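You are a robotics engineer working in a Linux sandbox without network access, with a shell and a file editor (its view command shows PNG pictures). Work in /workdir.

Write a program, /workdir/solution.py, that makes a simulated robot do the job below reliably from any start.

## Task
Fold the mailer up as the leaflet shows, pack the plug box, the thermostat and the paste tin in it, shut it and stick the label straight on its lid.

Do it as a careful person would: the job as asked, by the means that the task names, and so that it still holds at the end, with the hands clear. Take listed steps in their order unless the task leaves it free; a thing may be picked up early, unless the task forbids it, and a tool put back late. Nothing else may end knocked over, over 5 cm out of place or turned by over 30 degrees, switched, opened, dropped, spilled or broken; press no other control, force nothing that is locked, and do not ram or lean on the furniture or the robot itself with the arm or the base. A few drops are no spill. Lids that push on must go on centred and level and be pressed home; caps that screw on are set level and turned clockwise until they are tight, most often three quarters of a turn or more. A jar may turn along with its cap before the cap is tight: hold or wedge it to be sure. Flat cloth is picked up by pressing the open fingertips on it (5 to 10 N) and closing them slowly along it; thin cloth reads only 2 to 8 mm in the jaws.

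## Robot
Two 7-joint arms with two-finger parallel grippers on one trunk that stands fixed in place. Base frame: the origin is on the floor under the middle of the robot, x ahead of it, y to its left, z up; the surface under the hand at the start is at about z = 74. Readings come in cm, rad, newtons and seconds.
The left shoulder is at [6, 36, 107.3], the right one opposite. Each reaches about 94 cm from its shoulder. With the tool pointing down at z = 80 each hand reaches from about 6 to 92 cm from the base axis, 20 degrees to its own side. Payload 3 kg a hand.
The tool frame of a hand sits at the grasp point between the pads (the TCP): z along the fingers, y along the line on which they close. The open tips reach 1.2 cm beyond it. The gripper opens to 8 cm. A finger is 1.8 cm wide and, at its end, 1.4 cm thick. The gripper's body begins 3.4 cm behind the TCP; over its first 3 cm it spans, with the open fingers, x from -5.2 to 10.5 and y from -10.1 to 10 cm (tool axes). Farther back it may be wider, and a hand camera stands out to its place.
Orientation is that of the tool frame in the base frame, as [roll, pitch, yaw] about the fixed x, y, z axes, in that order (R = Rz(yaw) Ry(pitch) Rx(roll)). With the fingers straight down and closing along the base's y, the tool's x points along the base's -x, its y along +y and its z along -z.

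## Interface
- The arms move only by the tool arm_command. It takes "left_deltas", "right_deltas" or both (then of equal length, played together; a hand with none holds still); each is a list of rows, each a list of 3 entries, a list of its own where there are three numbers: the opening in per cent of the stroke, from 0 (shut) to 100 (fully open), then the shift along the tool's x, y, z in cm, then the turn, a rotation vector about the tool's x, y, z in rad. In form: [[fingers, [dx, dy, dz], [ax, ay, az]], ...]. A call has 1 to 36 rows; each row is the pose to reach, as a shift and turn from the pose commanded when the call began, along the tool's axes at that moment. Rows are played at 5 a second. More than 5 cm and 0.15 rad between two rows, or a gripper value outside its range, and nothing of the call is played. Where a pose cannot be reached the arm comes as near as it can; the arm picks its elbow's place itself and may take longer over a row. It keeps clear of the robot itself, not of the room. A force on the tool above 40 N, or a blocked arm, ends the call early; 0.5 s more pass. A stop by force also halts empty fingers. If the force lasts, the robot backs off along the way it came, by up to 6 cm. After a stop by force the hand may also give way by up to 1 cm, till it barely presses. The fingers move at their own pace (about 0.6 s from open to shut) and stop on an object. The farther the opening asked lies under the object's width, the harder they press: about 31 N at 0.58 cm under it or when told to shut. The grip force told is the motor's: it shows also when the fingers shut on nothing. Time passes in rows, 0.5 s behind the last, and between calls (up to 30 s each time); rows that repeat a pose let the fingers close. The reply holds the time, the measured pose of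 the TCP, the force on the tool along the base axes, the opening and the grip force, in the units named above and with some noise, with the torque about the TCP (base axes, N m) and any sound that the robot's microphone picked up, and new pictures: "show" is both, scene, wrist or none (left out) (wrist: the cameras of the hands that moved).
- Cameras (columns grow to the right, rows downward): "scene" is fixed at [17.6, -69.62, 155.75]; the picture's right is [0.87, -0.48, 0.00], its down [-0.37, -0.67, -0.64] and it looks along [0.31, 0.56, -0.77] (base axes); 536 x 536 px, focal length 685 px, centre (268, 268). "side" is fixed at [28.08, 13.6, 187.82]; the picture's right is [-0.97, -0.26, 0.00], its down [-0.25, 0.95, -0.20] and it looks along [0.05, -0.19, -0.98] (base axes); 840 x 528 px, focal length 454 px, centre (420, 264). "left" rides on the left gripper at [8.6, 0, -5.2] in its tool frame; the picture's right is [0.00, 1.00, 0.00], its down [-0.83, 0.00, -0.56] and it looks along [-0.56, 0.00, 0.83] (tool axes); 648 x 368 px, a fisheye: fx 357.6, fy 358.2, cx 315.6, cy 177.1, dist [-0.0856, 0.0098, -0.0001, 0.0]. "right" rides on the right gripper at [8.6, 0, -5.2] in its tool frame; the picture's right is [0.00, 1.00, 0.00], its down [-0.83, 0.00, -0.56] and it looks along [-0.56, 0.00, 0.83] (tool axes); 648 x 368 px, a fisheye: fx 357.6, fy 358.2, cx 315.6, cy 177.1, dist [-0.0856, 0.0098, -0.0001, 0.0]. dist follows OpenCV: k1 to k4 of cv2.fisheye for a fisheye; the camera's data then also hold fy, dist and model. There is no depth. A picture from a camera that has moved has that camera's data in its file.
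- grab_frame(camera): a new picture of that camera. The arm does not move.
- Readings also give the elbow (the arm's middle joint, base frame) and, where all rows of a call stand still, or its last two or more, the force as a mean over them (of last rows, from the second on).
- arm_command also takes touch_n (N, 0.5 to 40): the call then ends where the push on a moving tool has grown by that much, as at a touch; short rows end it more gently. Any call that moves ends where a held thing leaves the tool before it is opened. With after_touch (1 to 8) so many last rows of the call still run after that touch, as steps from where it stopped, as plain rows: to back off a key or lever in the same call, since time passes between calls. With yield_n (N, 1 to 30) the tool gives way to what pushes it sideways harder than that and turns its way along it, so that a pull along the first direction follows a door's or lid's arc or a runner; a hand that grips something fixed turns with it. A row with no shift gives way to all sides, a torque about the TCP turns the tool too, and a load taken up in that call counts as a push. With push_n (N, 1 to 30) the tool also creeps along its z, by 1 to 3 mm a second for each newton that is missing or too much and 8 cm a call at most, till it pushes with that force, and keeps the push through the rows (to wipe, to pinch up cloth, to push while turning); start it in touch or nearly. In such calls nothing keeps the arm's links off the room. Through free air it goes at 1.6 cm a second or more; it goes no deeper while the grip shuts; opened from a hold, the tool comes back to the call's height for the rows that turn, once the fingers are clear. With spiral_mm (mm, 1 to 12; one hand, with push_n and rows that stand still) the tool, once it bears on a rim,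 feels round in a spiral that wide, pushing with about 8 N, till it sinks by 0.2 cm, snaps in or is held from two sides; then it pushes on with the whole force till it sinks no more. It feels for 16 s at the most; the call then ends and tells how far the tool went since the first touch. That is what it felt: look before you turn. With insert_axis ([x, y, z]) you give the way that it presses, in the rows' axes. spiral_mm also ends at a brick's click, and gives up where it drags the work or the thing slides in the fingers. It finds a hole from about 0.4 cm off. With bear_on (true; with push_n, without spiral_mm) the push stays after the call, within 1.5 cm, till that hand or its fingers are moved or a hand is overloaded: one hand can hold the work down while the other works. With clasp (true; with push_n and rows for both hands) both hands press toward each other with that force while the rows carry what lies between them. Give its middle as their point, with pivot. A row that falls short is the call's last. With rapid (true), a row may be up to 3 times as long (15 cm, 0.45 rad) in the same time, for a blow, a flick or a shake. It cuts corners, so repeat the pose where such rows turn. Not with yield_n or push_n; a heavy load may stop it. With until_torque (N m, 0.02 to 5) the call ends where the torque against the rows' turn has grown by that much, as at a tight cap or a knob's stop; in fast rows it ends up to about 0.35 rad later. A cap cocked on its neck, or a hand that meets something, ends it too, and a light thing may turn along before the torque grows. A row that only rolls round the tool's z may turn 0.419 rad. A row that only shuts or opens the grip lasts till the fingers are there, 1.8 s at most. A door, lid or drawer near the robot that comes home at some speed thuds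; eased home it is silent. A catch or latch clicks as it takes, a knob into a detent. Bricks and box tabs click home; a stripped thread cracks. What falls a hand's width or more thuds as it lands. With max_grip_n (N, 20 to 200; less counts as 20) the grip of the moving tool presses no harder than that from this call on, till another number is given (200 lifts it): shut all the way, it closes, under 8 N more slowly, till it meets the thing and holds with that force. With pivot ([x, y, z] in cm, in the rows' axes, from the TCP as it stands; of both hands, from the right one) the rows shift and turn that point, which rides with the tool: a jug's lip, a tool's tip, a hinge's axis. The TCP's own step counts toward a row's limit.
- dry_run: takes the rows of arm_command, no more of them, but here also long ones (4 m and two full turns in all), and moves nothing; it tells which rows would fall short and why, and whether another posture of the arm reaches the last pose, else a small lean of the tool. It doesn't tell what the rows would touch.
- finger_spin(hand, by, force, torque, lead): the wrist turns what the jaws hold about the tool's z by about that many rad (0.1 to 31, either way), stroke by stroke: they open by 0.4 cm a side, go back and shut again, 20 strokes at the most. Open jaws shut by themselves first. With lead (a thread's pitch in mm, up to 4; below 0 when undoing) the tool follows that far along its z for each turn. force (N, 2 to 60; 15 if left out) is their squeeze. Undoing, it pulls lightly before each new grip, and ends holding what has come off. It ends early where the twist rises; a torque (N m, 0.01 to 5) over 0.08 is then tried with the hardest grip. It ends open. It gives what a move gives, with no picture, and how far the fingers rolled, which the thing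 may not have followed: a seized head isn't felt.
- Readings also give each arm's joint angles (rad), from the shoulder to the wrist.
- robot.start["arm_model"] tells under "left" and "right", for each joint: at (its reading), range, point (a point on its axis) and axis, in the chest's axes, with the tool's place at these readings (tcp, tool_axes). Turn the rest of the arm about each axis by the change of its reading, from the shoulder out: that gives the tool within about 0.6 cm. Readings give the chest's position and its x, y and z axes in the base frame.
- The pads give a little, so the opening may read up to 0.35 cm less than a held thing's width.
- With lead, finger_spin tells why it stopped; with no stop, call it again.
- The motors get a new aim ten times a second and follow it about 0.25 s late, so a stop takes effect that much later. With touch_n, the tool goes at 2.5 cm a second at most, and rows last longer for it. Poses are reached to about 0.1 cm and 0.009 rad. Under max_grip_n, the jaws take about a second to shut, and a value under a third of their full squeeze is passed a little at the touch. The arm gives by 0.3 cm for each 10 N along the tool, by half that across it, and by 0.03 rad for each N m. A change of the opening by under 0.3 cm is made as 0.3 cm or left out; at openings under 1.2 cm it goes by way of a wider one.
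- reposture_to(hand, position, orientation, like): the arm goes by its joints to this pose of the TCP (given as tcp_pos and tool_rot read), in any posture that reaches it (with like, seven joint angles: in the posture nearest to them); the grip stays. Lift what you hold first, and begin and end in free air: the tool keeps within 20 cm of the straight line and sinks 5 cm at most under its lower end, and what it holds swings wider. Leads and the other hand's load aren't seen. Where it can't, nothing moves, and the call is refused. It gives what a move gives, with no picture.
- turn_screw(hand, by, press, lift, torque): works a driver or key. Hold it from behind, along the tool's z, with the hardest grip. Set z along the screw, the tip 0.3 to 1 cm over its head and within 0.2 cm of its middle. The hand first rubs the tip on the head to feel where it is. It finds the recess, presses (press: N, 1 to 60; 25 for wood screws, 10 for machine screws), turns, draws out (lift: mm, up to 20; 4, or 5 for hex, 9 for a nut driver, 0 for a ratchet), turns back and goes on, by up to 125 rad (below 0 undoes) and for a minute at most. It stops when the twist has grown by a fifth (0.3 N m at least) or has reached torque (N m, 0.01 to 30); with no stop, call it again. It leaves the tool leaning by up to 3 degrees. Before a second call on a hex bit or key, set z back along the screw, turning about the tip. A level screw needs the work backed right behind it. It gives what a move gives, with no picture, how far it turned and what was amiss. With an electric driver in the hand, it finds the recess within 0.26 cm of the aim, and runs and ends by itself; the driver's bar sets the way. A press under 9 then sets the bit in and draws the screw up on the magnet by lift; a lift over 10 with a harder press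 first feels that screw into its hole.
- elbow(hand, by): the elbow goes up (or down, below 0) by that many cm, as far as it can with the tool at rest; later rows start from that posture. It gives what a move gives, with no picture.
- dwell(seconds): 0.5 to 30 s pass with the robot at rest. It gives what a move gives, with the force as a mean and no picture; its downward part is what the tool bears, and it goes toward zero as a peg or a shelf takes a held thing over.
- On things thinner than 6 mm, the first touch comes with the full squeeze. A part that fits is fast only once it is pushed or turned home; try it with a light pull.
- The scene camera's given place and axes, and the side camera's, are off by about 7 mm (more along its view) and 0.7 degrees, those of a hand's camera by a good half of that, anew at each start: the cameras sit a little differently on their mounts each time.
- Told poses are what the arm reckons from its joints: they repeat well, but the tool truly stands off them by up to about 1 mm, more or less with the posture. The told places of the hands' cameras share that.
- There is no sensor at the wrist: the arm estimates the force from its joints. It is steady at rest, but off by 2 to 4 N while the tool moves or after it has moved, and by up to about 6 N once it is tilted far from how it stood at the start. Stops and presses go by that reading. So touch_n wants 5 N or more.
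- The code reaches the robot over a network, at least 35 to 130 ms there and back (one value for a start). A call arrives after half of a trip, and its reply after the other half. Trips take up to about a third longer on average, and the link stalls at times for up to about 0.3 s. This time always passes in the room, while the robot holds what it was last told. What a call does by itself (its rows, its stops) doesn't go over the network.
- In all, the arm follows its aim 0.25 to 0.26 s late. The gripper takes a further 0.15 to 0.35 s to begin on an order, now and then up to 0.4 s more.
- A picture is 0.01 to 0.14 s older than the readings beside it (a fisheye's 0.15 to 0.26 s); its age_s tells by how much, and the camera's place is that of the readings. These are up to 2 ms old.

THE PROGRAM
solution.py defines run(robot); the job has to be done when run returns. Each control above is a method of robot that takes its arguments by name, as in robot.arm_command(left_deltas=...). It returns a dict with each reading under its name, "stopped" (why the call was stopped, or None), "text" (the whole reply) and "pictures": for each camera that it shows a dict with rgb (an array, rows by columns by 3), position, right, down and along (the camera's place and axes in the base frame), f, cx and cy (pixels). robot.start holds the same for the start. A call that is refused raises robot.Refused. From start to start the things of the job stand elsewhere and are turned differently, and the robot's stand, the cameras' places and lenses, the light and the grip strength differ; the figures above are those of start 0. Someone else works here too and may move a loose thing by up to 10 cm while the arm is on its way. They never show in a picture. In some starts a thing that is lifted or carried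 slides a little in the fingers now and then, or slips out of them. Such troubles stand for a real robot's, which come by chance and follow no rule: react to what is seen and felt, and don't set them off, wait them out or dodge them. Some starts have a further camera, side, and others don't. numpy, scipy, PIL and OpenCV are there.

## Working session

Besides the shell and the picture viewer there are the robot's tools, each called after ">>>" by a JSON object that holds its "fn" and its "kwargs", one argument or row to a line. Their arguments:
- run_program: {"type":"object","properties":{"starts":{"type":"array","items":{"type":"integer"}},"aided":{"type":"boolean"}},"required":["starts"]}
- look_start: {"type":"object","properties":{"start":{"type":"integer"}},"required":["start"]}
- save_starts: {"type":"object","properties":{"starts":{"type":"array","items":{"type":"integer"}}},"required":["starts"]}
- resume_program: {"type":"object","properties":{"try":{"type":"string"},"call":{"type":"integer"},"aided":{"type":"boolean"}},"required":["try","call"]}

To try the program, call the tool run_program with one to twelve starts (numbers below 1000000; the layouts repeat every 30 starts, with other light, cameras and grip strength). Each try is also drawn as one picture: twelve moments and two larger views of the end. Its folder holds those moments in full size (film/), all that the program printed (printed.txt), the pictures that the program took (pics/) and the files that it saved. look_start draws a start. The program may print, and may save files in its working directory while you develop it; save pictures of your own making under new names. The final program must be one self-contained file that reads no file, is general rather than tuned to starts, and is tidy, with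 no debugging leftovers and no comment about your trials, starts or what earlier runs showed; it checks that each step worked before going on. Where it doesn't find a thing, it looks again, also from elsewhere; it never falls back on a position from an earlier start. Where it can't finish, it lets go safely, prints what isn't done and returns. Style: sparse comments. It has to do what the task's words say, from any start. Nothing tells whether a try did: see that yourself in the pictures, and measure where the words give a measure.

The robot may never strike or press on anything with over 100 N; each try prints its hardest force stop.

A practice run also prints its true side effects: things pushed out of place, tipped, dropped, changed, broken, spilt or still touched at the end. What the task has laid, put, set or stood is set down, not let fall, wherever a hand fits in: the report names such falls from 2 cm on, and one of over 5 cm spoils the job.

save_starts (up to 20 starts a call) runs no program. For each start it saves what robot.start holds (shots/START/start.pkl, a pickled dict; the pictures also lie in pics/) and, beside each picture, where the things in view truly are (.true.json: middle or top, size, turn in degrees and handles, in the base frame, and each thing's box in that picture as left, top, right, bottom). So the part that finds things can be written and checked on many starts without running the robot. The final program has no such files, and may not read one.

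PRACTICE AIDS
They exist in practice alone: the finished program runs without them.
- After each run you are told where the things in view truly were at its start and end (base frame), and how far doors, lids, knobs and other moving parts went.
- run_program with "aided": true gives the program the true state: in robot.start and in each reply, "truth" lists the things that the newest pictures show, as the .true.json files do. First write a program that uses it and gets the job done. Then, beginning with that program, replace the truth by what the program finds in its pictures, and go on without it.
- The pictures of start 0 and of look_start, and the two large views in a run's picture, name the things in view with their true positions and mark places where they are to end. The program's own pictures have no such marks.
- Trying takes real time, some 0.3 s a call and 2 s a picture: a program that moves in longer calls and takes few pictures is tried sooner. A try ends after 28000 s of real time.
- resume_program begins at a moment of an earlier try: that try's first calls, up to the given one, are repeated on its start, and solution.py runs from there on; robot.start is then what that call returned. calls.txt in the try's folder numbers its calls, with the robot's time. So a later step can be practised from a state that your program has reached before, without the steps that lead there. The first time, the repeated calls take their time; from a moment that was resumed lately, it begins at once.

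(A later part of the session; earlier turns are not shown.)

```bash
cd /workdir; cat src/d_plan.py; sed -n 1,330p src/e_job.py
```

```text
# ---------------------------------------------------------------- tool poses, for the mailer's right side

def pinch(hand, x=7.4, lean=10):
    """The tool pose that holds the flat front wall by its edge, in the mailer's frame."""
    return mirrored(tool(vec(x, -HALF_Y - 5.9, CARD / 2), vec(-sin(lean), cos(lean), 0), EX), SIDE[hand])


def front_at(angle):
    return turn(-EX, angle, PANELS['front'][1])


def presser(x, y, azimuth):
    """Fingertips on the flat card, the hand leaning over toward its camera."""
    d = vec(cos(azimuth), sin(azimuth), 0)
    return tool(vec(x, y, CARD), -d * sin(20) - EZ * cos(20), d, at=(0.9, 0, TIP))


def fork(x, y, z, lean, opening, finger=1):
    """Fingers side by side along x, leaning outward, with the end of the outer (1) or inner (-1) pad at that point."""
    return tool(vec(x, y, z), vec(-sin(lean), 0, -cos(lean)), -EY, at=(0, -finger * opening / 25, TIP)), opening


def scoop(hinge, length, y, angle, lean, opening, swing=0, lap=1.3):
    """The fork with its outer pad under the edge of a panel that stands at this angle."""
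    edge = vec(hinge, y, CARD / 2) + length * vec(cos(angle), 0, sin(angle)) + CARD / 2 * vec(sin(angle), 0, -cos(angle))
    along = max(angle, 90 - lean)
    tip = edge - lap * vec(cos(along), 0, sin(along))
    return turn(EZ, swing, tip) @ fork(*tip, lean, opening)[0], opening


def side_scoop(angle, y=0):
    return scoop(HALF_X, 13.57, y, angle, np.interp(angle, (60, 88), (40, 30)), np.interp(angle, (60, 88), (100, 55)))


def ear_scoop(angle):
    return scoop(9, 5.7, 9.4, angle, np.interp(angle, (50, 139), (40, 20)), np.interp(angle, (50, 110), (100, 40)),
                 np.interp(angle, (30, 80), (12, 0)))


def curl(outer, top, inner, lean, opening, reach):
    """The fork with its inner fingertip on the inner wall, `reach` from the crease, while the flap is folded that far."""
    F = panel_frames({'right outer': outer, 'right top': top, 'right inner': inner})['right inner']
    pad = apply(F, (16.52 + reach, -1, 0))
    pad -= F[:3, 2] * max(0, -1.45 * vec(cos(lean), 0, -sin(lean)) @ F[:3, 2])
    return fork(*pad, lean, opening, -1)


CURL = [(40, 3, 3, 40, 0, 3.4), (70, 5, 5, 35, 0, 3.4), (91, 20, 8, 32, 30, 3.4), (91, 55, 10, 28, 80, 3.5),
        (91, 85, 12, 24, 85, 3.8), (91, 92, 25, 18, 72, 4.1), (91, 95, 42, 10, 58, 4.3), (91, 92, 62, 3, 40, 4.1),
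        (91, 85, 85, 0, 28, 4.0)]


def astride_side(x, z, opening, lean=0):
    return tool(vec(x, -1, z), vec(-sin(lean), 0, -cos(lean)), -EY), opening


def back_ear_pinch(angle):
    """The tool on the back ear while the back wall stands at this angle."""
    F = panel_frames({'back': angle, 'right back ear': np.interp(angle, (40, 70), (82, 92))})['right back ear']
    lean, normal = np.interp(angle, (0, 45), (5, -13)), F[:3, 2]
    z = vec(0, -sin(lean), -cos(lean))
    z -= normal * (z @ normal)
    return tool(apply(F, (13.0, 11.0, CARD / 2)), z, np.cross(normal, z)), 0


def lid_part(name, lid=0, wing=0, tuck=0):
    return panel_frames({'back': 89, 'lid': lid, 'right wing': wing, 'tuck': tuck})[name]


def with_pad(R, side, corner, point, opening):
    """The tool, turned by R, with a corner at the end of one pad (the one toward `side`) at that point."""
    at = (corner, np.sign(R[:3, 1] @ side) * opening / 25, TIP)
    return tool(point, R[:3, 2], R[:3, 0], at=at), opening


def wing_pinch(angle):
    return lid_part('right wing', wing=angle) @ tool(vec(12.4, 21.3, CARD / 2), vec(-sin(20), -cos(20), 0), EX), 0


def wing_push(angle):
    point = apply(lid_part('right wing', wing=angle), (np.interp(angle, (100, 135), (11.1, 12.8)), 20.5, 0))
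    return with_pad(wing_pinch(np.interp(angle, (100, 135), (100, 92)))[0], EX, -0.9, point, 70)


def tuck_pinch(lid, tuck):
    return lid_part('tuck', lid, tuck=tuck) @ tool(vec(4.5, 28.3, CARD / 2), vec(-sin(10), -cos(10), 0), EX), 0


def tuck_press(lid, tuck):
    """The tuck flap's edge in the corner between the palm and the front finger."""
    R = turn(EX, np.clip(lid + tuck - 90, 0, 15)) @ tool(vec(0, 0, 0), -EZ, EX)
    return tool(apply(lid_part('tuck', lid, tuck=tuck), (4.5, 30.5, 0)), R[:3, 2], EX, at=(0, 4.1, -3.4)), 100


def lid_back(lid):
    """The open fork with its rear fingertip on the lid."""
    R = turn(EX, min(lid + 3, 10)) @ tool(vec(0, 0, 0), -EZ, EX)
    return with_pad(R, EY, 0, apply(lid_part('lid', lid), (2.5, 22.3, 0)), 100)


def lid_front(lid, tuck, reach):
    """The fork astride the lid's front edge, one fingertip on the lid and one on the tuck flap."""
    R = turn(EX, 10) @ tool(vec(0, 0, 0), -EZ, EX)
    F, point = lid_part('lid', lid), apply(lid_part('tuck', lid, tuck=tuck), (2.5, 24.63 + reach, 0))
    gap = (F[:3, 3] - point) @ F[:3, 2] / (-R[:3, 1] @ F[:3, 2])
    return with_pad(R, -EY, 0, point, min(100, 12.5 * gap))


def through(pose, keys, parts=5):
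    keys = np.array(keys, float)
    return [pose(*(np.interp(t, range(len(keys)), k) for k in keys.T)) for t in span(0, len(keys) - 1, 1 / parts)]


def label_fork(tab, slope, roll, opening=0):
    """In the label's frame: the fork with its near pad, at this slope, under the edge of the tab at this angle."""
    z = vec(0, cos(slope), -sin(slope))
    R = tool(vec(0, 0, 0), z, EX) @ turn(EY, -roll)
    edge = vec(2, -0.15 - LABEL_PART * (0.5 + cos(tab)), LABEL_PART * sin(tab))
    return tool(edge + 0.2 * z, R[:3, 2], R[:3, 0], at=(0, opening / 25, (TIP + HEEL) / 2)), opening


def label_ways(feeder, lid, slope, roll):
    """The right hand's ways to get under the tab, scoop it up, peel the label off, lay it on the lid and leave it."""
    def held(L, offsets, tab=70):
        return [(L @ shift(0, *offset) @ label_fork(tab, tab, roll)[0], 0) for offset in offsets]

    scoop_tab = [label_fork(a, slope, roll, np.interp(a, (20, slope), (slope + 35, 18))) for a in span(0, slope, 3)]
    start, opening = scoop_tab[0]
    under = [(shift(0, y, z) @ start, opening) for y, z in ((-1.5, 3), (-1.5, -2.3 * cos(slope)), (0, -2.3 * cos(slope)))]
    peel = held(feeder, [(1.5, 3)], slope + 5) + held(feeder, [(4, 12)])
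    lay = held(lid, [(5.5, 12), (5.5, 6.3), (3.2, 5.4), (1.2, 3), (0.3, 1.2), (0, 0.1)])
    leave = [T for T, _ in held(lid, [(-1.5, 1), (-3.5, 6)])] + [lid @ tool(vec(10, 0, 20), -EZ, EX)]
    under, scoop_tab = ([(feeder @ T, opening) for T, opening in way] for way in (under, scoop_tab))
    return LabelWays(under, scoop_tab, peel, lay, [(T, 25) for T in leave])


LabelWays = namedtuple('LabelWays', 'under scoop peel lay leave')
LABEL_GRIPS = (50, 20), (50, 40), (56, 50), (62, 55)
LABEL_PART, LABEL_PLACE = 3.8, shift(2, 0.16, WALL + CARD)

# The height and the width at which an item is gripped, the hand's lean, and where the hand lets it go in the mailer.
Item = namedtuple('Item', 'height width lean place')
ITEMS = {'plug box': Item(2.2, 4.5, 0, vec(-3.2, 0.3, 3.65)), 'paste tin': Item(2.9, 4.85, 10, vec(3, 2, 4.3)),
         'thermostat': Item(3.05, 5.1, 0, vec(1.5, -2.85, 3.6))}


# ---------------------------------------------------------------- making room

FREE_DEPTH, OVERHANG = 46, 3.5
MIDDLE = vec(0, 6.5, 0)
FEEDER_TOP = 7.5
FEEDER = np.array([((-6, -3.3, -FEEDER_TOP), (6, 8.5, 0)), ((-4.2, -5.9, -1), (4.2, 0, 0.2))])
BLANK = np.vstack([outer_face(name, 1.5) for name in PANELS])


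def blank_at(x, y, yaw):
    return on_table(x, y, yaw) @ shift(-MIDDLE)


def blank_place(box):
    return np.r_[apply(box, MIDDLE)[:2], yaw_of(box)]


def blank_way(first, last, step, angle):
    count = max(np.linalg.norm((last - first)[:2]) / step, abs(last[2] - first[2]) / angle)
    return np.linspace(first, last, int(count) + 2)[1:]


def gap_to_feeder(label, points):
    return box_distance(apply(inv(label), points), FEEDER).min()


def swept_beside(box, hand):
    """Points of the room that a hand takes up while it gets under the flaps on its side."""
    poses = [shift(3, 0, 0) @ side_scoop(9.5, y)[0] for y in (-1, 0)] + [shift(3, 0, 0) @ ear_scoop(23)[0], side_scoop(30)[0]]
    return np.vstack([apply(box @ mirrored(T, SIDE[hand]), HAND) for T in poses])


def footprint(name, place, fingers=False):
    """Circles (x, y, r) that cover an item and, if asked, the open fingers beside it."""
    circles = [(0, y, 2.6) for y in ((-3.2, 0, 3.2) if name == 'plug box' else (0,))] + [(x, 0, 1.2) for x in (-4.8, 4.8)] * fingers
    return np.array([(*apply(place, (x, y, 0))[:2], r) for x, y, r in circles])


def work_place(near, label):
    """Where the mailer is folded: square to the robot, with room for the right hand beside the feeder."""
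    x = min(near + 15, max(52, near + 10))
    for y in range(7, 31):
        box = on_table(x, y, -90)
        if gap_to_feeder(label, np.vstack([swept_beside(box, 'right'), apply(box, BLANK)])) > 2:
            return box
    raise Failed('no room to fold the mailer')


def drag_plan(box, near, y, label):
    """Places (x, y, yaw) by way of which the blank gets its front wall over the table's edge without hitting anything."""
    first = blank_place(box)
    turned = wrap(-90 - first[2])
    margin = min(1.5, gap_to_feeder(label, apply(box, BLANK)) - 0.2)
    depth = max(near + FREE_DEPTH, apply(box, BLANK)[:, 0].max() + 0.2)
    x = near + HALF_Y + WALL - OVERHANG + MIDDLE[1]
    plans = []
    for aside in range(0, 20, 2):
        for swing in (turned, turned - 360 * np.sign(turned)):
            last = vec(x, y + aside, first[2] + swing)
            clear = np.r_[x + 1, last[1], first[2]]
            for stops in ([], [clear], [np.r_[first[0], first[1] + 6, first[2]], clear]):
                plans.append((aside + abs(swing) / 12 + 2 * len(stops), [first] + stops + [last]))
    for _, stops in sorted(plans, key=lambda plan: plan[0]):
        legs = list(zip(stops, stops[1:]))
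        swept = np.vstack([apply(blank_at(*p), BLANK) for leg in legs for p in blank_way(*leg, 2, 5)])
        if swept[:, 0].max() < depth and gap_to_feeder(label, swept) > margin:
            return [p for leg in legs for p in blank_way(*leg, 24, 45)], swept
    raise Failed('no room to turn the blank')


def drag_holds(first, last, label):
    """Choices of where both hands press on the blank, in its frame, to drag it from one place to another."""
    across = turn(EZ, -(first[2] + last[2]) / 2)[:3, 1]
    along = np.cross(across, EZ)
    ring = 1.8 * np.array([vec(cos(a), sin(a), 0) for a in range(0, 360, 45)])
    for a, b in sorted(((a, b) for a in range(-2, 14) for b in range(-8, 9, 2)), key=lambda ab: np.hypot(*ab)):
        points = {h: MIDDLE + (a - 12.2 * SIDE[h]) * across + b * along for h in HANDS}
        holds = {h: tool(points[h], -EZ, -SIDE[h] * across, at=(0, 0, TIP)) for h in HANDS}
        on_card = all(np.linalg.norm(BLANK - p, axis=1).min() < 1 for h in HANDS for p in points[h] + ring)
        if on_card and all(gap_to_feeder(label, apply(blank_at(*p) @ holds['right'], HAND)) > 1.5
                           for p in np.linspace(first, last, 6)):
            yield holds


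# ---------------------------------------------------------------- the job

class Job:
    """`box` and `folds` are the mailer as last known; `holder` is the hand that pinches its front wall, at `grasp`."""

    def __init__(self, robot):
        self.rig = Rig(robot, self.obstacles)
        self.cameras = {hand: Camera() for hand in HANDS}
        self.box, self.folds, self.items = np.eye(4), {}, {}
        self.holder = self.grasp = self.near = self.left = self.label = None

    def obstacles(self):
        points = [apply(self.box @ F, FACES[name][::37]) for name, F in panel_frames(self.folds).items()]
        if self.label is not None:
            points.append(apply(self.label, box_points(FEEDER, 2)))
        return np.vstack(points)

    def placed(self, hand, way):
        """A way given for the mailer's right side, on this hand's side of it in the base frame."""
        return [(self.box @ mirrored(T, SIDE[hand]), opening) for T, opening in way]

    def outward(self, hand, distance):
        return shift(distance * SIDE[hand] * self.box[:3, 0])

    # ------------------------------------------------------------ looking

    def view(self, hand):
        rig = self.rig
        rig.wait(0.5)
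        blocks = []
        for h in HANDS:
            boxes = hand_boxes(12.5 * rig.width(h)) + vec(-0.25, 0.25)[:, None]
            blocks += [apply(rig.pose(h), box_points([b], 99)) for b in (boxes[:7] if h == hand else boxes)]
        blocks += [ball[:3] + ball[3] * BALL for ball in rig.arms[OTHER[hand]].balls(rig.joints(OTHER[hand]))]
        return View(rig.picture(hand), self.cameras[hand], blocks)

    def look(self, hand, target, azimuth, tilt, distance, height=100):
        """A view of the target; the azimuth is counted from ahead toward the hand's own side."""
        for aim in ((azimuth, tilt), ((azimuth + 180) / 2, tilt + 10), (180, 34)):
            pose = viewpoint(target, -SIDE[hand] * aim[0], aim[1], distance)
            if self.rig.route(hand, [pose], height):
                break
        self.rig.travel(hand, [pose], height)
        return self.view(hand)

    def survey(self):
        """Finds the table's edges and the things, and learns from several views of the blank how the cameras sit."""
        wide = {h: self.look(h, vec(55, y, TABLE), 180, 15, 52) for h, y in (('left', 34), ('right', -20))}
        for view in wide.values():
            learn_table_colour(view)
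        views = list(wide.values())
        for _ in range(3):
            target = np.clip(apply(spot_blank(views), MIDDLE), (50, -2, 0), (60, 10, TABLE))
            views = []
            for hand in HANDS:
                self.rig.rest(OTHER[hand])
                views += [self.look(hand, target, *aim) for aim in ((50, 20, 38), (130, 25, 46), (215, 15, 42))]
            self.rig.rest('right')
            self.box, share = calibrate(views, spot_blank(views))
            if share > 0.7:
                break
        else:
            raise Failed('the flat blank was not found')
        self.near, self.left = table_edges(list(wide.values()))
        self.label = self.search('label', 'right', vec(55, -25), wide['right']) @ shift(0, 0, FEEDER_TOP)
        self.items = {name: self.search(name, 'left', vec(55, 34), wide['left']) for name in ITEMS}

    def search(self, name, hand, around, view=None):
        """Looks for a thing all over the table, from one place after another."""
        low, high, views = vec(self.near, -50), vec(self.near + 52, self.left), []
        stands = [np.clip(around, (48, -30), (62, 40))] + [vec(x, -SIDE[hand] * y) for x, y in ((50, 40), (62, 25), (52, 5))]
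        for stand in stands:
            views.append(view or self.look(hand, vec(*stand, TABLE), 180, 15, 46, 104))
            score, pose = spot(name, views[-1], low, high)
            if score > 0.3:
                return pose
            view = None
        for view in views if name in self.items else ():
            pose = self.fallen(name, view, low, high)
            if pose is not None:
                return pose
        raise Failed(f'the {name} was not found')

    def fallen(self, name, view, low, high):
        """The pose of an item that lies any way up in this part of the table, or None."""
        known = [apply(self.label, box_points(FEEDER[:1] + vec(-1, 1)[:, None], 99))]
        known += mailer_solids(self.box, self.folds) if self.folds else []
        for other, place in self.items.items():
            if other != name:
                known += [slab(disc(r + 0.8) + (x, y, 0), TABLE, TABLE + 4) for x, y, r in footprint(other, place)]
        return spot_fallen(view, np.maximum(low, (self.near + 1.5, -50)),
                           np.minimum(high, (self.near + FREE_DEPTH, self.left - 1.5)), known)

    def locate_blank(self, views):
        box = spot_blank(views)
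        x, _, share = fit(views, [view.card() for view in views], lambda x: mailer_solids(on_table(*x), {}),
                          np.r_[box[:2, 3], yaw_of(box)], (3, 3, 10))
        if share > 0.6:
            self.box = on_table(*x)
        return share > 0.6

    def find_blank(self):
        """Finds the flat blank from where the hands stand, or else from higher up."""
        if self.locate_blank([self.view(h) for h in HANDS]):
            return
        views = []
        for hand in HANDS:
            self.rig.rest(OTHER[hand])
            views.append(self.look(hand, vec(52, -8 * SIDE[hand], TABLE), 130, 25, 48))
        self.rig.rest('right')
        if not self.locate_blank(views):
            raise Failed('the flat blank was not found')

    def locate(self, hand, azimuth=90, tilt=34, across=3):
        """Finds the mailer as it stands now with this hand's camera, and returns the view."""
        for aim in ((azimuth, tilt, 42), (azimuth + 30, 20, 50)):
            view = self.look(hand, apply(self.box, (across * SIDE[hand], 3, 3)), *aim, 104)
            share, box = track(view, self.box, self.folds)
            if share < 0.7:
                share, box = max((share, box), track(view, spot_mailer(view, self.box, self.folds), self.folds), key=lambda s: s[0])
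            if share > 0.45:
                break
        else:
            raise Failed('the mailer was not found')
        self.box = box
        if self.holder:
            _, y, z = apply(inv(box), self.rig.pose(self.holder)[:3, 3]) - PANELS['front'][1]
            self.folds['front'] = np.degrees(np.arctan2(z, -y))
            self.grasp = inv(box @ front_at(self.folds['front'])) @ self.rig.pose(self.holder)
        return view

    def fold(self, step, hand, name, least, *aim):
        """Does a step until the panel is seen to stay folded at least that far."""
        for _ in range(3):
            step(hand)
            if fold_seen(self.locate(hand, *aim), self.box, self.folds, name) > least:
                return
        raise Failed(f'the {name} does not stay folded')

    # ------------------------------------------------------------ handling the items

    def item_gap(self, name, place):
        """The room that is left between an item at this place, with the fingers beside it, and the other items."""
        gaps = [99]
        for other, T in self.items.items():
            if other != name:
                for A, B in ((footprint(name, place, True), footprint(other, T)),
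                             (footprint(name, place), footprint(other, T, other not in ROUND))):
                    gaps.append((np.linalg.norm(A[:, None, :2] - B[:, :2], axis=2) - A[:, 2:] - B[:, 2]).min())
        return min(gaps)

    def hover(self, name, grasp):
        """Takes the open left hand over an item, wherever that now is. Returns its frame, and whether it stands upright."""
        def room(frame):
            around = box_distance(apply(inv(frame @ grasp), self.obstacles()), HAND_BOXES).min() + 0.5
            return min(1, self.item_gap(name, frame), around)

        for _ in range(6):
            item = self.items[name]
            frame = max((item @ turn(EZ, a) for a in ((0, -30, 30, -60, 60, -90) if name in ROUND else (0,))), key=room)
            self.rig.travel('left', [back_off(frame @ grasp, 11), frame @ grasp], 92, 100)
            view, low, high = self.view('left'), item[:2, 3] - 13, item[:2, 3] + 13
            score, seen = spot(name, view, low, high)
            if score < 0.45:
                seen = self.fallen(name, view, low, high)
            if seen is None:
                self.items[name] = self.search(name, 'left', item[:2, 3])
                continue
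            self.items[name] = seen = on_table(*seen[:2, 3], -90) if name in ROUND else seen
            if np.linalg.norm((seen - item)[:2, 3]) < 1.5 and abs(wrap(yaw_of(seen) - yaw_of(item))) < 20:
                return seen @ inv(item) @ frame, score >= 0.45
            self.tell('item %s moved %s score %.2f' % (name, (seen - item)[:2, 3], score))
        raise Failed(f'the {name} was not found')

    def pick(self, name, lean=0):
        """Takes an item in the left hand and returns the tool's pose in the item's frame."""
        rig, item = self.rig, ITEMS[name]
        for _ in range(5):
            grasp = tool(vec(0, 0, item.height), vec(0, sin(lean), -cos(lean)), -EY)
            frame, upright = self.hover(name, grasp)
            grasp[2, 3] = item.height if upright else 2.3
            G = frame @ grasp
            rig.go('left', [back_off(G, 5)])
            if not rig.touch('left', [G], 0.5, 12):
                rig.grip('left', 0, max_grip_n=200)
                if abs(rig.width('left') - item.width) < 0.3 or not upright and rig.width('left') > 1.2:
                    return grasp
                rig.grip('left', 100)
            self.tell('missed %s upright %s' % (name, upright))
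            rig.go('left', [back_off(G, 7)])
        raise Failed(f'could not take the {name}')

    def carry(self, name, grasp, places):
        """Takes the held item over these places on the table, no higher than the other items call for."""
        way = [self.rig.aim['left']] + [place @ grasp for place in places]
        free = all(self.item_gap(name, T @ inv(grasp)) > 0 for T in dense(way[0], way[1:], 2, 15))
        self.rig.go('left', [shift(0, 0, 1.6 if free else 5.6) @ T for T in way])

    def set_down(self, name, grasp, place):
        P = place @ shift(0, 0, 0.1) @ grasp
        self.rig.touch('left', [P], 0.3, 10)
        self.rig.grip('left', 100)
        self.rig.go('left', [back_off(P, 8)])
        self.items[name] = place

    def slipped(self, name):
        """Gets out of the way of an item that has left the fingers, and lets it come to rest."""
        rig = self.rig
        self.items[name] = on_table(*rig.aim['left'][:2, 3], -90)
        rig.go('left', [raised(rig.aim['left'], TABLE + 14)])
        rig.wait(4)

    def park(self, name, place):
        grasp = self.pick(name)
        try:
            self.carry(name, grasp, [place])
            self.set_down(name, grasp, place)
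        except Slipped:
            self.slipped(name)
            self.items[name] = self.search(name, 'left', self.items[name][:2, 3])

    def pack(self, name):
        """Brings an item round the open lid and over the left wall, and sets it down inside."""
        rig, place = self.rig, ITEMS[name].place
        grasp = self.pick(name, ITEMS[name].lean)
        x, y, _ = apply(inv(self.box), rig.aim['left'][:3, 3])
        gate = self.box @ shift(-27, place[1] - 3, 0)
        over = [self.box @ shift(*p, 8.4) @ grasp for p in ((-16, place[1] - 3), place[:2] - (2, 3), place[:2])]
        P = self.box @ shift(place - grasp[2, 3] * EZ) @ grasp
        try:
            self.carry(name, grasp, [self.box @ shift(-27, y, 0)] * int(x > -27 and y > 3) + [gate])
            rig.go('left', over)
            if rig.touch('left', [P], 0.5, 10) and rig.aim['left'][2, 3] > P[2, 3] + 1.5:
                self.tell('blocked')
                rig.go('left', over[::-1] + [gate @ shift(0, 0, 2) @ grasp])
                return self.set_down(name, grasp, gate)
            rig.grip('left', min(100, 12.5 * (rig.width('left') + 0.6)))
            rig.go('left', over[:0:-1], step=1.5)
        except Slipped:
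            self.slipped(name)

    def holds(self, view, name):
        score, pose = spot(name, view, self.box[:2, 3] - 7, self.box[:2, 3] + 7)
        return score > 0.22 and (np.abs(apply(inv(self.box), pose[:3, 3])[:2]) < (7.5, 5)).all()

    # ------------------------------------------------------------ laying the blank out

    def make_room(self, swept):
        """Sets aside the items that are in the way of these points."""
        swept = cKDTree(swept[swept[:, 2] < TABLE + 5.5, :2])
        spots = [on_table(x, y, -90) for x in np.arange(self.near + 7, 83) for y in np.arange(self.left - 5, 25, -1)
                 if np.hypot(x - 6, y - 36) < 76]

        def clear(name, place):
            circles = footprint(name, place)
            return (swept.query(circles[:, :2])[0] - circles[:, 2]).min()

        for _ in range(9):
            due = [name for name in ITEMS if clear(name, self.items[name]) < 1.5]
            if self.item_gap('plug box', self.items['plug box']) < 0.3:
                due = sorted(ROUND, key=lambda name: np.linalg.norm((self.items[name] - self.items['plug box'])[:2, 3]))
            if not due:
                return self.rig.rest('left')
            name, here = due[0], self.items[due[0]][:2, 3]
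            for place in sorted(spots, key=lambda T: np.linalg.norm(T[:2, 3] - here) - 1.2 * T[1, 3]):
                if clear(name, place) > 2.5 and self.item_gap(name, place) > 1:
                    self.park(name, place)
                    break
            else:
                break
        raise Failed('could not clear the work place')

    def blank_off(self, place):
        miss = blank_place(self.box) - place
        return max(np.hypot(*miss[:2]), abs(wrap(miss[2])) / 4)

    def drag(self, last):
        """Slides the flat blank to a place under the fingertips of both hands; tells whether all went as planned."""
        rig, first = self.rig, blank_place(self.box)
        first[2] = last[2] + wrap(first[2] - last[2])
        way = [blank_at(*p) for p in [first, *blank_way(first, last, 0.45, 1.2)]]
        up = {h: shift(0, -5 * SIDE[h], 24) for h in HANDS}
        for holds in drag_holds(first, last, self.label):
            ways = {h: [B @ holds[h] for B in way] for h in HANDS}
            leads = {h: [up[h] @ ways[h][0]] + ways[h][::4] for h in HANDS}
            if all(rig.route(h, leads[h], 86) for h in HANDS):
                break
        else:
            raise Failed('the blank is out of reach')
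        for hand in sorted(HANDS, key=lambda h: SIDE[h] * (leads[h][0] - rig.aim[h])[1, 3]):
            rig.travel(hand, leads[hand], 86, 0, spread=True)
        if self.locate_blank([self.view(h) for h in HANDS]) and self.blank_off(first) > 1.5:
            self.tell('blank moved')
            return False
        for z, step in ((5, 4), (0.7, 2), (-0.05, 0.1)):
            rig.play({h: rig.rows(h, [shift(0, 0, z) @ ways[h][0]], step) for h in HANDS})
        rig.play({h: [(shift(0, 0, -0.05) @ T, 0) for T in ways[h]] for h in HANDS})
        rig.play({h: rig.rows(h, [shift(0, 0, 2) @ rig.aim[h], up[h] @ rig.aim[h]]) for h in HANDS})
        self.find_blank()
        self.note('dragged')
        return self.blank_off(last) < 4

    def lay_out(self):
        """Clears the work place and brings the blank there, its front wall jutting out over the table's edge."""
        place = work_place(self.near, self.label)
        for _ in range(6):
            stops, swept = drag_plan(self.box, self.near, place[1, 3], self.label)
            self.make_room(np.vstack([swept, swept_beside(place, 'left'), apply(place, BLANK)]))
            if all(map(self.drag, stops)):
                overhang = self.near - apply(self.box, (7, -HALF_Y - WALL, 0))[0]
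                if abs(overhang - OVERHANG) < 1.3 and abs(wrap(yaw_of(self.box) + 90)) < 8:
                    return place
        raise Failed('the blank would not slide to the edge')

    # ------------------------------------------------------------ holding the mailer

    def hold_down(self, hand, T):
        rig = self.rig
        rig.travel(hand, [shift(0, 0, 5) @ T, T], 90, 0, spread=True)
        rig.go(hand, [shift(0, 0, 0.6) @ T], step=1.5)
        rig.go(hand, [shift(0, 0, -0.15) @ T], step=0.08)
        rig.bear(hand, 20)

    def pinch_card(self, hand, force=200):
        """Shuts the fingers and tells whether one layer of card is between them."""
        self.rig.grip(hand, 0, max_grip_n=force)
        return 0.12 < self.rig.width(hand) < 0.5
```

```bash
cd /workdir; sed -n 330,780p src/e_job.py
```

```text
    def let_go(self, hand):
        self.rig.grip(hand, max(30, self.rig.opening[hand]))
        self.rig.go(hand, [back_off(self.rig.aim[hand], 6)], step=1.5)

    def unhand(self, hand):
        self.rig.relax(hand)
        self.rig.go(hand, [shift(0, 0, 4) @ self.rig.aim[hand]])
        self.rig.rest(hand)

    def take_panel(self, hand, way, opening, force, height=92):
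        """Pinches a panel's edge at the first pose of a way, and returns the way in the base frame."""
        for _ in range(3):
            poses = self.placed(hand, way)
            G = poses[0][0]
            self.rig.travel(hand, [back_off(G, 5)] + [T for T, _ in poses], height, opening, spread=hand == self.holder)
            self.rig.go(hand, [G], step=1)
            if self.pinch_card(hand, force):
                return poses
            self.tell('pinch missed %.2f' % self.rig.width(hand))
            self.let_go(hand)
            holder, self.holder = self.holder, None if hand == self.holder else self.holder
            self.locate(hand)
            self.holder = holder
        raise Failed('could not pinch the card')

    def take_front(self, hand, angle=72):
        """Hooks the front wall's edge with the heel of the near pad, raises it between the open fingers and pinches it."""
        rig, G = self.rig, pinch(hand, 6.5, 0) @ shift(0, 0, 0.9)
        P = self.box @ front_at(angle) @ G

        def hooking(a, lap, under=0):
            point = apply(self.box @ front_at(a), (G[0, 3], -HALF_Y - WALL + lap, -under))
            opening = np.interp(a, (30, angle), (100, 50))
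            return tool(point, P[:3, 2], P[:3, 0], at=(0, opening / 25 * SIDE[hand], HEEL)), opening

        way = [hooking(0, -1.2, 0.3), hooking(0, 0.55, 0.3)]
        way += [hooking(a, np.interp(a, (0, 45, angle), (0.55, 0.65, 0.95))) for a in span(0, angle, 3)]
        rig.travel(hand, [back_off(way[0][0], 6)] + [T for T, _ in way], 88, 100, spread=True)
        self.hold_down(OTHER[hand], self.box @ mirrored(presser(2, 3, 60), -SIDE[hand]))
        rig.go(hand, way[:1], step=1)
        rig.go(hand, way[1:10], step=0.3)
        rig.go(hand, way[9:] + [(P, 8)], step=0.4)
        if self.pinch_card(hand):
            self.holder, self.grasp, self.folds['front'] = hand, G, angle
        else:
            self.let_go(hand)
        self.note('pinched')
        self.unhand(OTHER[hand])

    def front_pose(self, angle, box=None):
        return (self.box if box is None else box) @ front_at(angle) @ self.grasp

    def bend_front(self, angle):
        self.rig.go(self.holder, [self.front_pose(a) for a in span(self.folds['front'], angle, 4)])
        self.folds['front'] = angle

    def slide(self, box):
        way = [shift(0, 0, 0.5) @ B for B in [self.box] + between(self.box, box, 1.5, 3)] + [box]
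        self.rig.go(self.holder, [self.front_pose(self.folds['front'], B) for B in way])
        self.box = box

    def hold_front(self, hand):
        self.holder, self.grasp, self.folds['front'] = hand, pinch(hand), 82
        self.take_panel(hand, [(front_at(82) @ pinch('right'), 0)], 35, 200)

    def change_hands(self):
        old = self.holder
        self.bend_front(82)
        self.let_go(old)
        self.rig.rest(old)
        self.hold_front(OTHER[old])

    def pin_walls(self, hand):
        """Sinks astride the front wall: one finger keeps it upright, the palm's far end holds the back wall's ear down."""
        def astride(z):
            pad = vec(7.5, -HALF_Y - 0.25, z)
            return turn(EZ, -11, pad) @ turn(EX, -4, pad) @ tool(pad, -EZ, EX, at=(0, 1.2, 0)), 30

        self.rig.go(hand, self.placed(hand, [astride(6), astride(4.3)]), step=0.5)
        self.rig.bear(hand, 25)
        self.holder, self.folds['front'] = None, 87
        self.note('pinned', ['back', 'front'])

    def hold_box(self, hand, x=6.9, y=-5.7, pitch=0):
        """Bears on a finished side wall with the palm, the fingers astride the front wall or ahead of it."""
        down = vec(0, -sin(pitch), -cos(pitch))
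        way = self.placed(hand, [(tool(vec(x, y, z + 10 * sin(pitch)), down, EX), 30) for z in (9, 4.1)])
        self.rig.travel(hand, [T for T, _ in way], 90, 30, spread=True)
        self.rig.go(hand, way, step=0.8)
        self.rig.bear(hand, 25)

    def hold_rim(self, hand):
        """Bears on a side wall's outer edge with one fingertip, clear of the lid's way."""
        T = tool(vec(HALF_X + CARD / 2, -3, WALL + CARD), vec(-sin(25), 0, -cos(25)), EX, at=(-0.2, -4.7, TIP))
        way = self.placed(hand, [(shift(2, 0, 5) @ T, 100), (shift(0, 0, 0.5) @ T, 100), (shift(0, 0, -0.1) @ T, 100)])
        self.rig.travel(hand, [T for T, _ in way], 92, 100, spread=True)
        self.rig.go(hand, way[:2], step=1)
        self.rig.go(hand, way[2:], step=0.1)
        self.rig.bear(hand, 20)

    # ------------------------------------------------------------ folding; card springs back, so it is bent past its place

    def set_front(self):
        rig, hand, other = self.rig, self.holder, OTHER[self.holder]
        x = abs(self.grasp[0, 3])

        def pushing(angle):
            point = apply(front_at(angle), (x, -HALF_Y - 5.3, 0))
            return tool(point, vec(-sin(10), 0, -cos(10)), EX, at=(0, 1.2, TIP)), 30

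        self.bend_front(90)
        self.hold_down(other, self.box @ mirrored(presser(8.6, 3.5, 60), SIDE[other]))
        rig.go(hand, self.placed(hand, [pushing(90)]), step=0.2)
        rig.go(hand, self.placed(hand, map(pushing, span(90, 147, 3))))
        rig.wait(8)
        rig.go(hand, self.placed(hand, map(pushing, span(147, 72, 6))))
        self.grasp, self.folds['front'] = pinch(hand), 84
        rig.go(hand, [(self.front_pose(84), 20)], step=0.3)
        held = self.pinch_card(hand)
        rig.rest(other)
        if not held:
            self.let_go(hand)
            self.hold_front(hand)

    def fold_front_ear(self, hand):
        rig, way = self.rig, []
        self.bend_front(90)
        for angle in span(-12, 143, 6):
            R = leaning(-10, np.interp(angle, (-12, 139), (20, 28)), np.interp(angle, (-12, 139), (-100, -90)))
            way.append((against(R, 'right front ear', (13.4, -10.3), {'front': 90, 'right front ear': angle}), 0))
        way = self.placed(hand, way)
        rig.travel(hand, [shift(0, 0, 7) @ way[0][0]] + [T for T, _ in way], 92, 0)
        rig.go(hand, way, step=1)
        rig.wait(5)
        rig.go(hand, way[:-14:-1])
        rig.go(hand, [shift(0, 0, 7) @ rig.aim[hand]])
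        self.folds[hand + ' front ear'] = 81

    def scoop_up(self, hand, way, height):
        """Lifts the mailer's front, gets a finger under the edge at which the way begins, and goes along the way."""
        rig, way = self.rig, self.placed(hand, way)
        outside = self.outward(hand, 3) @ way[0][0]
        rig.travel(hand, [shift(0, 0, 6) @ outside, outside] + [T for T, _ in way], 92, 100)
        down = rig.aim[self.holder]
        rig.go(self.holder, [shift(0, 0, height) @ self.front_pose(84)], step=1)
        rig.go(hand, [outside], step=1.5)
        rig.go(hand, way[:1], step=0.6)
        rig.go(self.holder, [down], step=0.6)
        rig.go(hand, way, step=1)
        return way

    def fold_back_ear(self, hand):
        way = self.scoop_up(hand, map(ear_scoop, span(23, 140, 6)), 7)
        self.rig.wait(5)
        self.rig.go(hand, way[:-14:-1])
        self.rig.go(hand, [shift(0, 0, 5) @ self.rig.aim[hand]])
        self.folds[hand + ' back ear'] = 81

    def lift_side(self, hand):
        """Creases a side flap so that it stands off the table and can be taken up later."""
        way = self.scoop_up(hand, map(side_scoop, span(9.5, 65, 5)), 4.5)
        self.rig.go(hand, way[:1:-1])
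        self.rig.go(hand, [self.outward(hand, 2) @ self.rig.aim[hand]])
        self.folds[hand + ' outer'] = 22

    def raise_back(self, hand):
        """Pulls the back wall up by its ear, which turns between the pads."""
        way = self.take_panel(hand, [back_ear_pinch(a) for a in span(0, 90, 3)], 35, 22)
        self.rig.go(hand, way[:21])
        level = [shift(0, 0, way[20][0][2, 3] - T[2, 3]) @ T for T, _ in way[20:]]
        self.rig.push(hand, level + level[-1:] * 8, 20, -EZ, bear_on=True)
        self.folds['back'] = 88

    def roll_side(self, hand):
        """Raises a side flap and curls it over the ears."""
        rig = self.rig
        lift = self.placed(hand, [side_scoop(a, -1) for a in span(9.5, 88, 5)])
        roll = self.placed(hand, through(curl, CURL, 6))
        outside, before = self.outward(hand, 2.5) @ lift[0][0], self.outward(hand, 3) @ roll[0][0]
        aside = self.outward(hand, 14) @ shift(0, 0, 3) @ lift[-1][0]
        later = [before] + [T for T, _ in roll + self.placed(hand, [astride_side(8.8, 3.95, 0, -7), astride_side(8.9, 3, 0)])]
        rig.travel(hand, [shift(0, 0, 8) @ outside, outside] + [T for T, _ in lift] + [aside] + later, 96, 100)
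        rig.go(hand, [outside] + lift, step=1)
        rig.wait(3)
        rig.go(hand, [(aside, 0)], step=2)
        rig.prepare(hand, later)
        rig.go(hand, [before])
        rig.go(hand, roll, step=1)
        self.note('curled', [hand + ' outer', hand + ' top', hand + ' inner', 'front', 'back'])
        self.latch_side(hand)
        self.folds.update({f'{hand} {part}': 90 for part in ('outer', 'top', 'inner', 'front ear', 'back ear')}, front=89, back=89)

    def latch_side(self, hand):
        """Squeezes and rocks the double wall till its tabs slip into their slots, and presses them home with the palm."""
        rig = self.rig

        def astride(*key):
            return self.placed(hand, [astride_side(*key)])

        rig.heard = ''
        for _ in range(4):
            rig.go(hand, astride(8.7, 3.95, 28), step=0.2)
            rig.grip(hand, 0, max_grip_n=200)
            for _ in range(3):
                rig.go(hand, astride(8.8, 3.95, 0, 6) + astride(8.8, 3.95, 0, -7), angle=1.5)
                if rig.width(hand) < 1.15:
                    break
            rig.grip(hand, 20)
            rig.go(hand, astride(8.9, 3.55, 20), step=0.1, angle=2)
            rig.grip(hand, 0)
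            rig.grip(hand, 20)
            rig.go(hand, astride(8.95, 2.7, 20) * 3, step=0.06)
            self.note('pressed', [hand + ' outer', hand + ' top', hand + ' inner'])
            if 'click' in rig.heard:
                return rig.go(hand, astride(8.95, 9, 35), step=1)
        raise Failed(f'the {hand} wall did not click home')

    def fold_wing(self, hand):
        rig, roll = self.rig, [wing_pinch(a) for a in span(0, 100, 6)]
        self.hold_box(OTHER[hand], 9, -11, 4)
        self.locate(hand)
        way = self.take_panel(hand, roll + [wing_push(a) for a in span(100, 154, 4)], 45, 20, 103)
        roll, push = way[:len(roll)], way[len(roll):]
        rig.go(hand, roll)
        rig.go(hand, push, step=0.5)
        self.note('over', ['lid', hand + ' wing'])
        rig.wait(10)
        rig.go(hand, push[::-1] + [self.outward(hand, 1.8) @ push[0][0]], step=1)
        rig.go(hand, [back_off(rig.aim[hand], 5)])
        self.folds[hand + ' wing'] = 88
        rig.rest(hand)
        self.unhand(OTHER[hand])

    def fold_tuck(self, hand):
        """Creases the tuck flap, but leaves it spring enough to hold the lid shut."""
        rig, bend = self.rig, through(tuck_pinch, [(0, 0), (-24, 40)])
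        self.hold_box(OTHER[hand], 9, -11, 4)
        self.locate(hand)
        way = self.take_panel(hand, bend + through(tuck_press, [(-8, 28), (-20, 65), (-28, 100), (-32, 122)]), 60, 20, 104)
        bend, press = way[:len(bend)], way[len(bend):]
        rig.go(hand, bend)
        rig.wait(2)
        rig.grip(hand, 100)
        rig.go(hand, [shift(0, 0, 1.5) @ press[0][0]] + press, step=0.5)
        self.note('over', ['lid', 'tuck'])
        rig.go(hand, press[:6:-1] + [shift(-3 * self.box[:3, 1] + 3 * EZ) @ press[7][0]], step=0.7)
        rig.go(hand, [shift(0, 0, 7) @ rig.aim[hand]])
        self.folds.update(tuck=66, lid=-12)
        rig.rest(hand)
        self.unhand(OTHER[hand])

    def tuck_in(self, hand):
        """Lowers the lid, squeezes the tuck flap under it past the front wall's edge, and pushes it down."""
        rig, lid = self.rig, self.folds['lid']
        self.hold_rim(OTHER[hand])
        self.locate(hand)
        lower = [lid_back(a) for a in span(lid - 10, 42, 4)] if lid < 35 else [lid_back(lid - 6)]
        enter = through(lid_front, [(max(44, lid), 62, 3.5), (50, 95, 3.8), (56, 115, 4.4), (68, 107, 4.3)])
        sink = [with_pad(tool(vec(0, 0, 0), -EZ, EX), EY, 0, vec(2.5, 1, z), 100) for z in (8, 7)]
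        lower, enter, sink = (self.placed(hand, way) for way in (lower, enter, sink))
        rig.travel(hand, [back_off(lower[0][0], 5)] + [T for T, _ in lower + enter + sink], 103, 100)
        if rig.touch(hand, lower, 0.6, 16):
            raise Failed('a wing is in the way of the lid')
        self.note('42', ['lid', 'tuck', 'left wing', 'right wing'])
        rig.go(hand, enter[:11], step=0.3)
        self.note('56', ['lid', 'tuck'])
        rig.go(hand, enter[10:], step=0.3)
        self.note('68', ['lid', 'tuck'])
        rig.go(hand, sink, step=0.2)
        self.note('down', ['lid', 'tuck'])
        rig.go(hand, [shift(0, 0, 8) @ rig.aim[hand]], step=1)
        self.folds.update({'lid': 90, 'tuck': 90, 'left wing': 90, 'right wing': 90})
        self.unhand(OTHER[hand])

    def press_lid(self, hand):
        """Holds the lid down till its crease has set."""
        way = self.placed(hand, [(tool(vec(0, -3.5, z), -EZ, EX), 0) for z in (13, 8.2)])
        self.rig.travel(hand, [T for T, _ in way], 88, 0)
        self.rig.go(hand, way, step=0.3)
        self.rig.bear(hand, 12)
        self.rig.wait(15)
        self.note('pressed', ['lid', 'tuck'])
        self.rig.relax(hand)
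        self.folds['lid'] = 90

    def see_lid(self, hand):
        view = self.locate(hand, 90, 48, -5)
        self.folds['lid'] = fold_seen(view, self.box, self.folds, 'lid')
        self.tell('lid seen %d' % self.folds['lid'])
        return view

    # ------------------------------------------------------------ the label

    def plan_label(self):
        """Finds the label and takes the right hand there, in a grip that lets the arm go on to the lid."""
        for _ in range(4):
            view, here = self.look('right', self.label[:3, 3], 150, 20, 24), self.label[:2, 3]
            score, seen = spot('label', view, here - 13, here + 13)
            self.label = (seen if score > 0.6 else self.search('label', 'right', here)) @ shift(0, 0, FEEDER_TOP)
            if score > 0.6 and np.linalg.norm(self.label[:2, 3] - here) < 4:
                break
        else:
            raise Failed('the label was not found')
        for limit, grip in product((1, np.inf), LABEL_GRIPS):
            ways = label_ways(self.label, self.box @ LABEL_PLACE, *grip)
            poses = [T for way in ways for T, _ in way]
            if self.rig.route('right', poses, 95, True, limit):
                break
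        self.tell('grip %s' % (grip,))
        self.rig.travel('right', poses, 95, ways.under[0][1], spread=True)
        return ways

    def take_label(self):
        """Bends up the tab that juts out of the feeder, pinches it and peels the label off."""
        rig = self.rig
        for _ in range(3):
            ways = self.plan_label()
            rig.go('right', ways.under, step=0.5)
            rig.go('right', ways.scoop, step=0.2)
            rig.grip('right', 0, max_grip_n=20)
            rig.grip('right', 0, max_grip_n=200)
            self.tell('hard', self.label)
            if rig.width('right') < 0.3:
                rig.go('right', ways.peel, step=0.5)
                return ways
            rig.go('right', (ways.under + ways.scoop)[::-1], step=0.3)
        raise Failed('could not take the label')

    def lay_label(self, ways):
        """Lands the label's far end, rolls the rest down, and lets go while the other hand pins it."""
        rig, L = self.rig, self.box @ LABEL_PLACE
        rig.go('right', ways.lay[:1], step=2.5)
        rig.wait(1.5)
        self.tell('above', L)
        rig.go('right', ways.lay[1:], step=0.3)
        d = vec(cos(150), sin(150), 0)
        pin = L @ tool(vec(-2.6, 3.9, 0), -d * sin(35) - EZ * cos(35), d, at=(0.9, 0, TIP))
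        aside = shift(L[:3, :3] @ vec(-12, 0, 8)) @ pin
        rig.travel('left', [aside, shift(0, 0, 1) @ pin], 92, 0)
        rig.go('left', [shift(0, 0, 1) @ pin], step=1.5)
        rig.go('left', [shift(0, 0, -0.3) @ pin], step=0.1)
        rig.grip('right', 25)
        rig.go('right', ways.leave[:-1], step=0.3)
        self.tell('free', L)
        rig.go('left', [shift(0, 0, 2) @ pin, aside], step=1.5)
        rig.rest('left')
        rig.go('right', ways.leave[-1:])

    def press_label(self, L):
        rig = self.rig
        spots = [L @ tool(vec(x, y * LABEL_PART, 0), -EZ, EX, at=(0, 0, TIP)) for y in (0, -1, 1) for x in (0, -2.4, 2.4)]
        rig.travel('right', [shift(0, 0, 3) @ spots[0]] + spots, 90, 0)
        for T in spots:
            rig.go('right', [shift(0, 0, 1) @ T], step=1.5)
            rig.go('right', [shift(0, 0, z) @ T for z in (-0.3, -0.3, -0.3, -0.3, 0.2, 0.6, 1)], step=0.2)
        self.tell('pressed', self.box @ LABEL_PLACE)
        rig.go('right', [shift(0, 0, 6) @ rig.aim['right']])

    def label_on_lid(self):
        """The label's pose in the mailer's frame, or None."""
        score, pose = spot('stuck label', self.locate('right'), self.box[:2, 3] - 5, self.box[:2, 3] + 5)
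        pose = inv(self.box) @ pose
        self.tell('stuck %.2f %s %.1f' % (score, pose[:2, 3], wrap(yaw_of(pose), 180)))
        return shift(*pose[:2, 3], WALL + CARD) @ turn(EZ, wrap(yaw_of(pose), 180)) if score > 0.5 else None

    # ------------------------------------------------------------ the steps of the job

    def fold_up(self):
        for _ in range(3):
            place = self.lay_out()
            self.take_front('right')
            if self.holder:
                break
            self.find_blank()
        else:
            raise Failed('could not take up the front wall')
        self.slide(place)
        self.locate('left')
        self.set_front()
        for hand in HANDS:
            if self.holder == hand:
                self.change_hands()
            self.locate(hand)
            self.fold(self.fold_front_ear, hand, hand + ' front ear', 50)
            self.fold(self.fold_back_ear, hand, hand + ' back ear', 55)
            self.fold(self.lift_side, hand, hand + ' outer', 10)
        self.raise_back('right')
        self.pin_walls('left')
        self.let_go('right')
        if fold_seen(self.locate('right'), self.box, self.folds, 'back') < 75:
            raise Failed('the back wall does not stand')
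        self.roll_side('right')
        self.unhand('right')
        self.unhand('left')
        self.locate('right')
        self.hold_box('right')
        self.locate('left')
        self.roll_side('left')
        self.unhand('left')
        self.unhand('right')

    def fill(self):
        self.locate('left')
        for name in ITEMS:
            for _ in range(5):
                self.pack(name)
                if self.holds(self.locate('left'), name):
                    break
            else:
                raise Failed(f'the {name} is not in the mailer')
            del self.items[name]

    def shut(self):
        self.fold(self.fold_wing, 'right', 'right wing', 55, 150)
        self.fold(self.fold_wing, 'left', 'left wing', 55, 150)
        self.fold(self.fold_tuck, 'left', 'tuck', 35)
        for _ in range(3):
            self.tuck_in('left')
            self.see_lid('left')
            if self.folds['lid'] > 64:
                break
        for _ in range(4 * (self.folds['lid'] > 64)):
            self.press_lid('left')
            self.see_lid('left')
            if self.folds['lid'] > 85:
                return self.rig.rest('left')
        raise Failed('the lid does not stay shut')

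    def stick(self):
        for _ in range(3):
            self.lay_label(self.take_label())
            label = self.label_on_lid()
            if label is not None:
                break
        else:
            raise Failed('the label is not on the lid')
        self.press_label(self.box @ label)
        self.see_lid('right')
        self.rig.rest('right')
        if abs(yaw_of(label)) > 5:
            raise Failed('the label is askew')
        if self.folds['lid'] <= 85:
            raise Failed('the lid has come up again')
```

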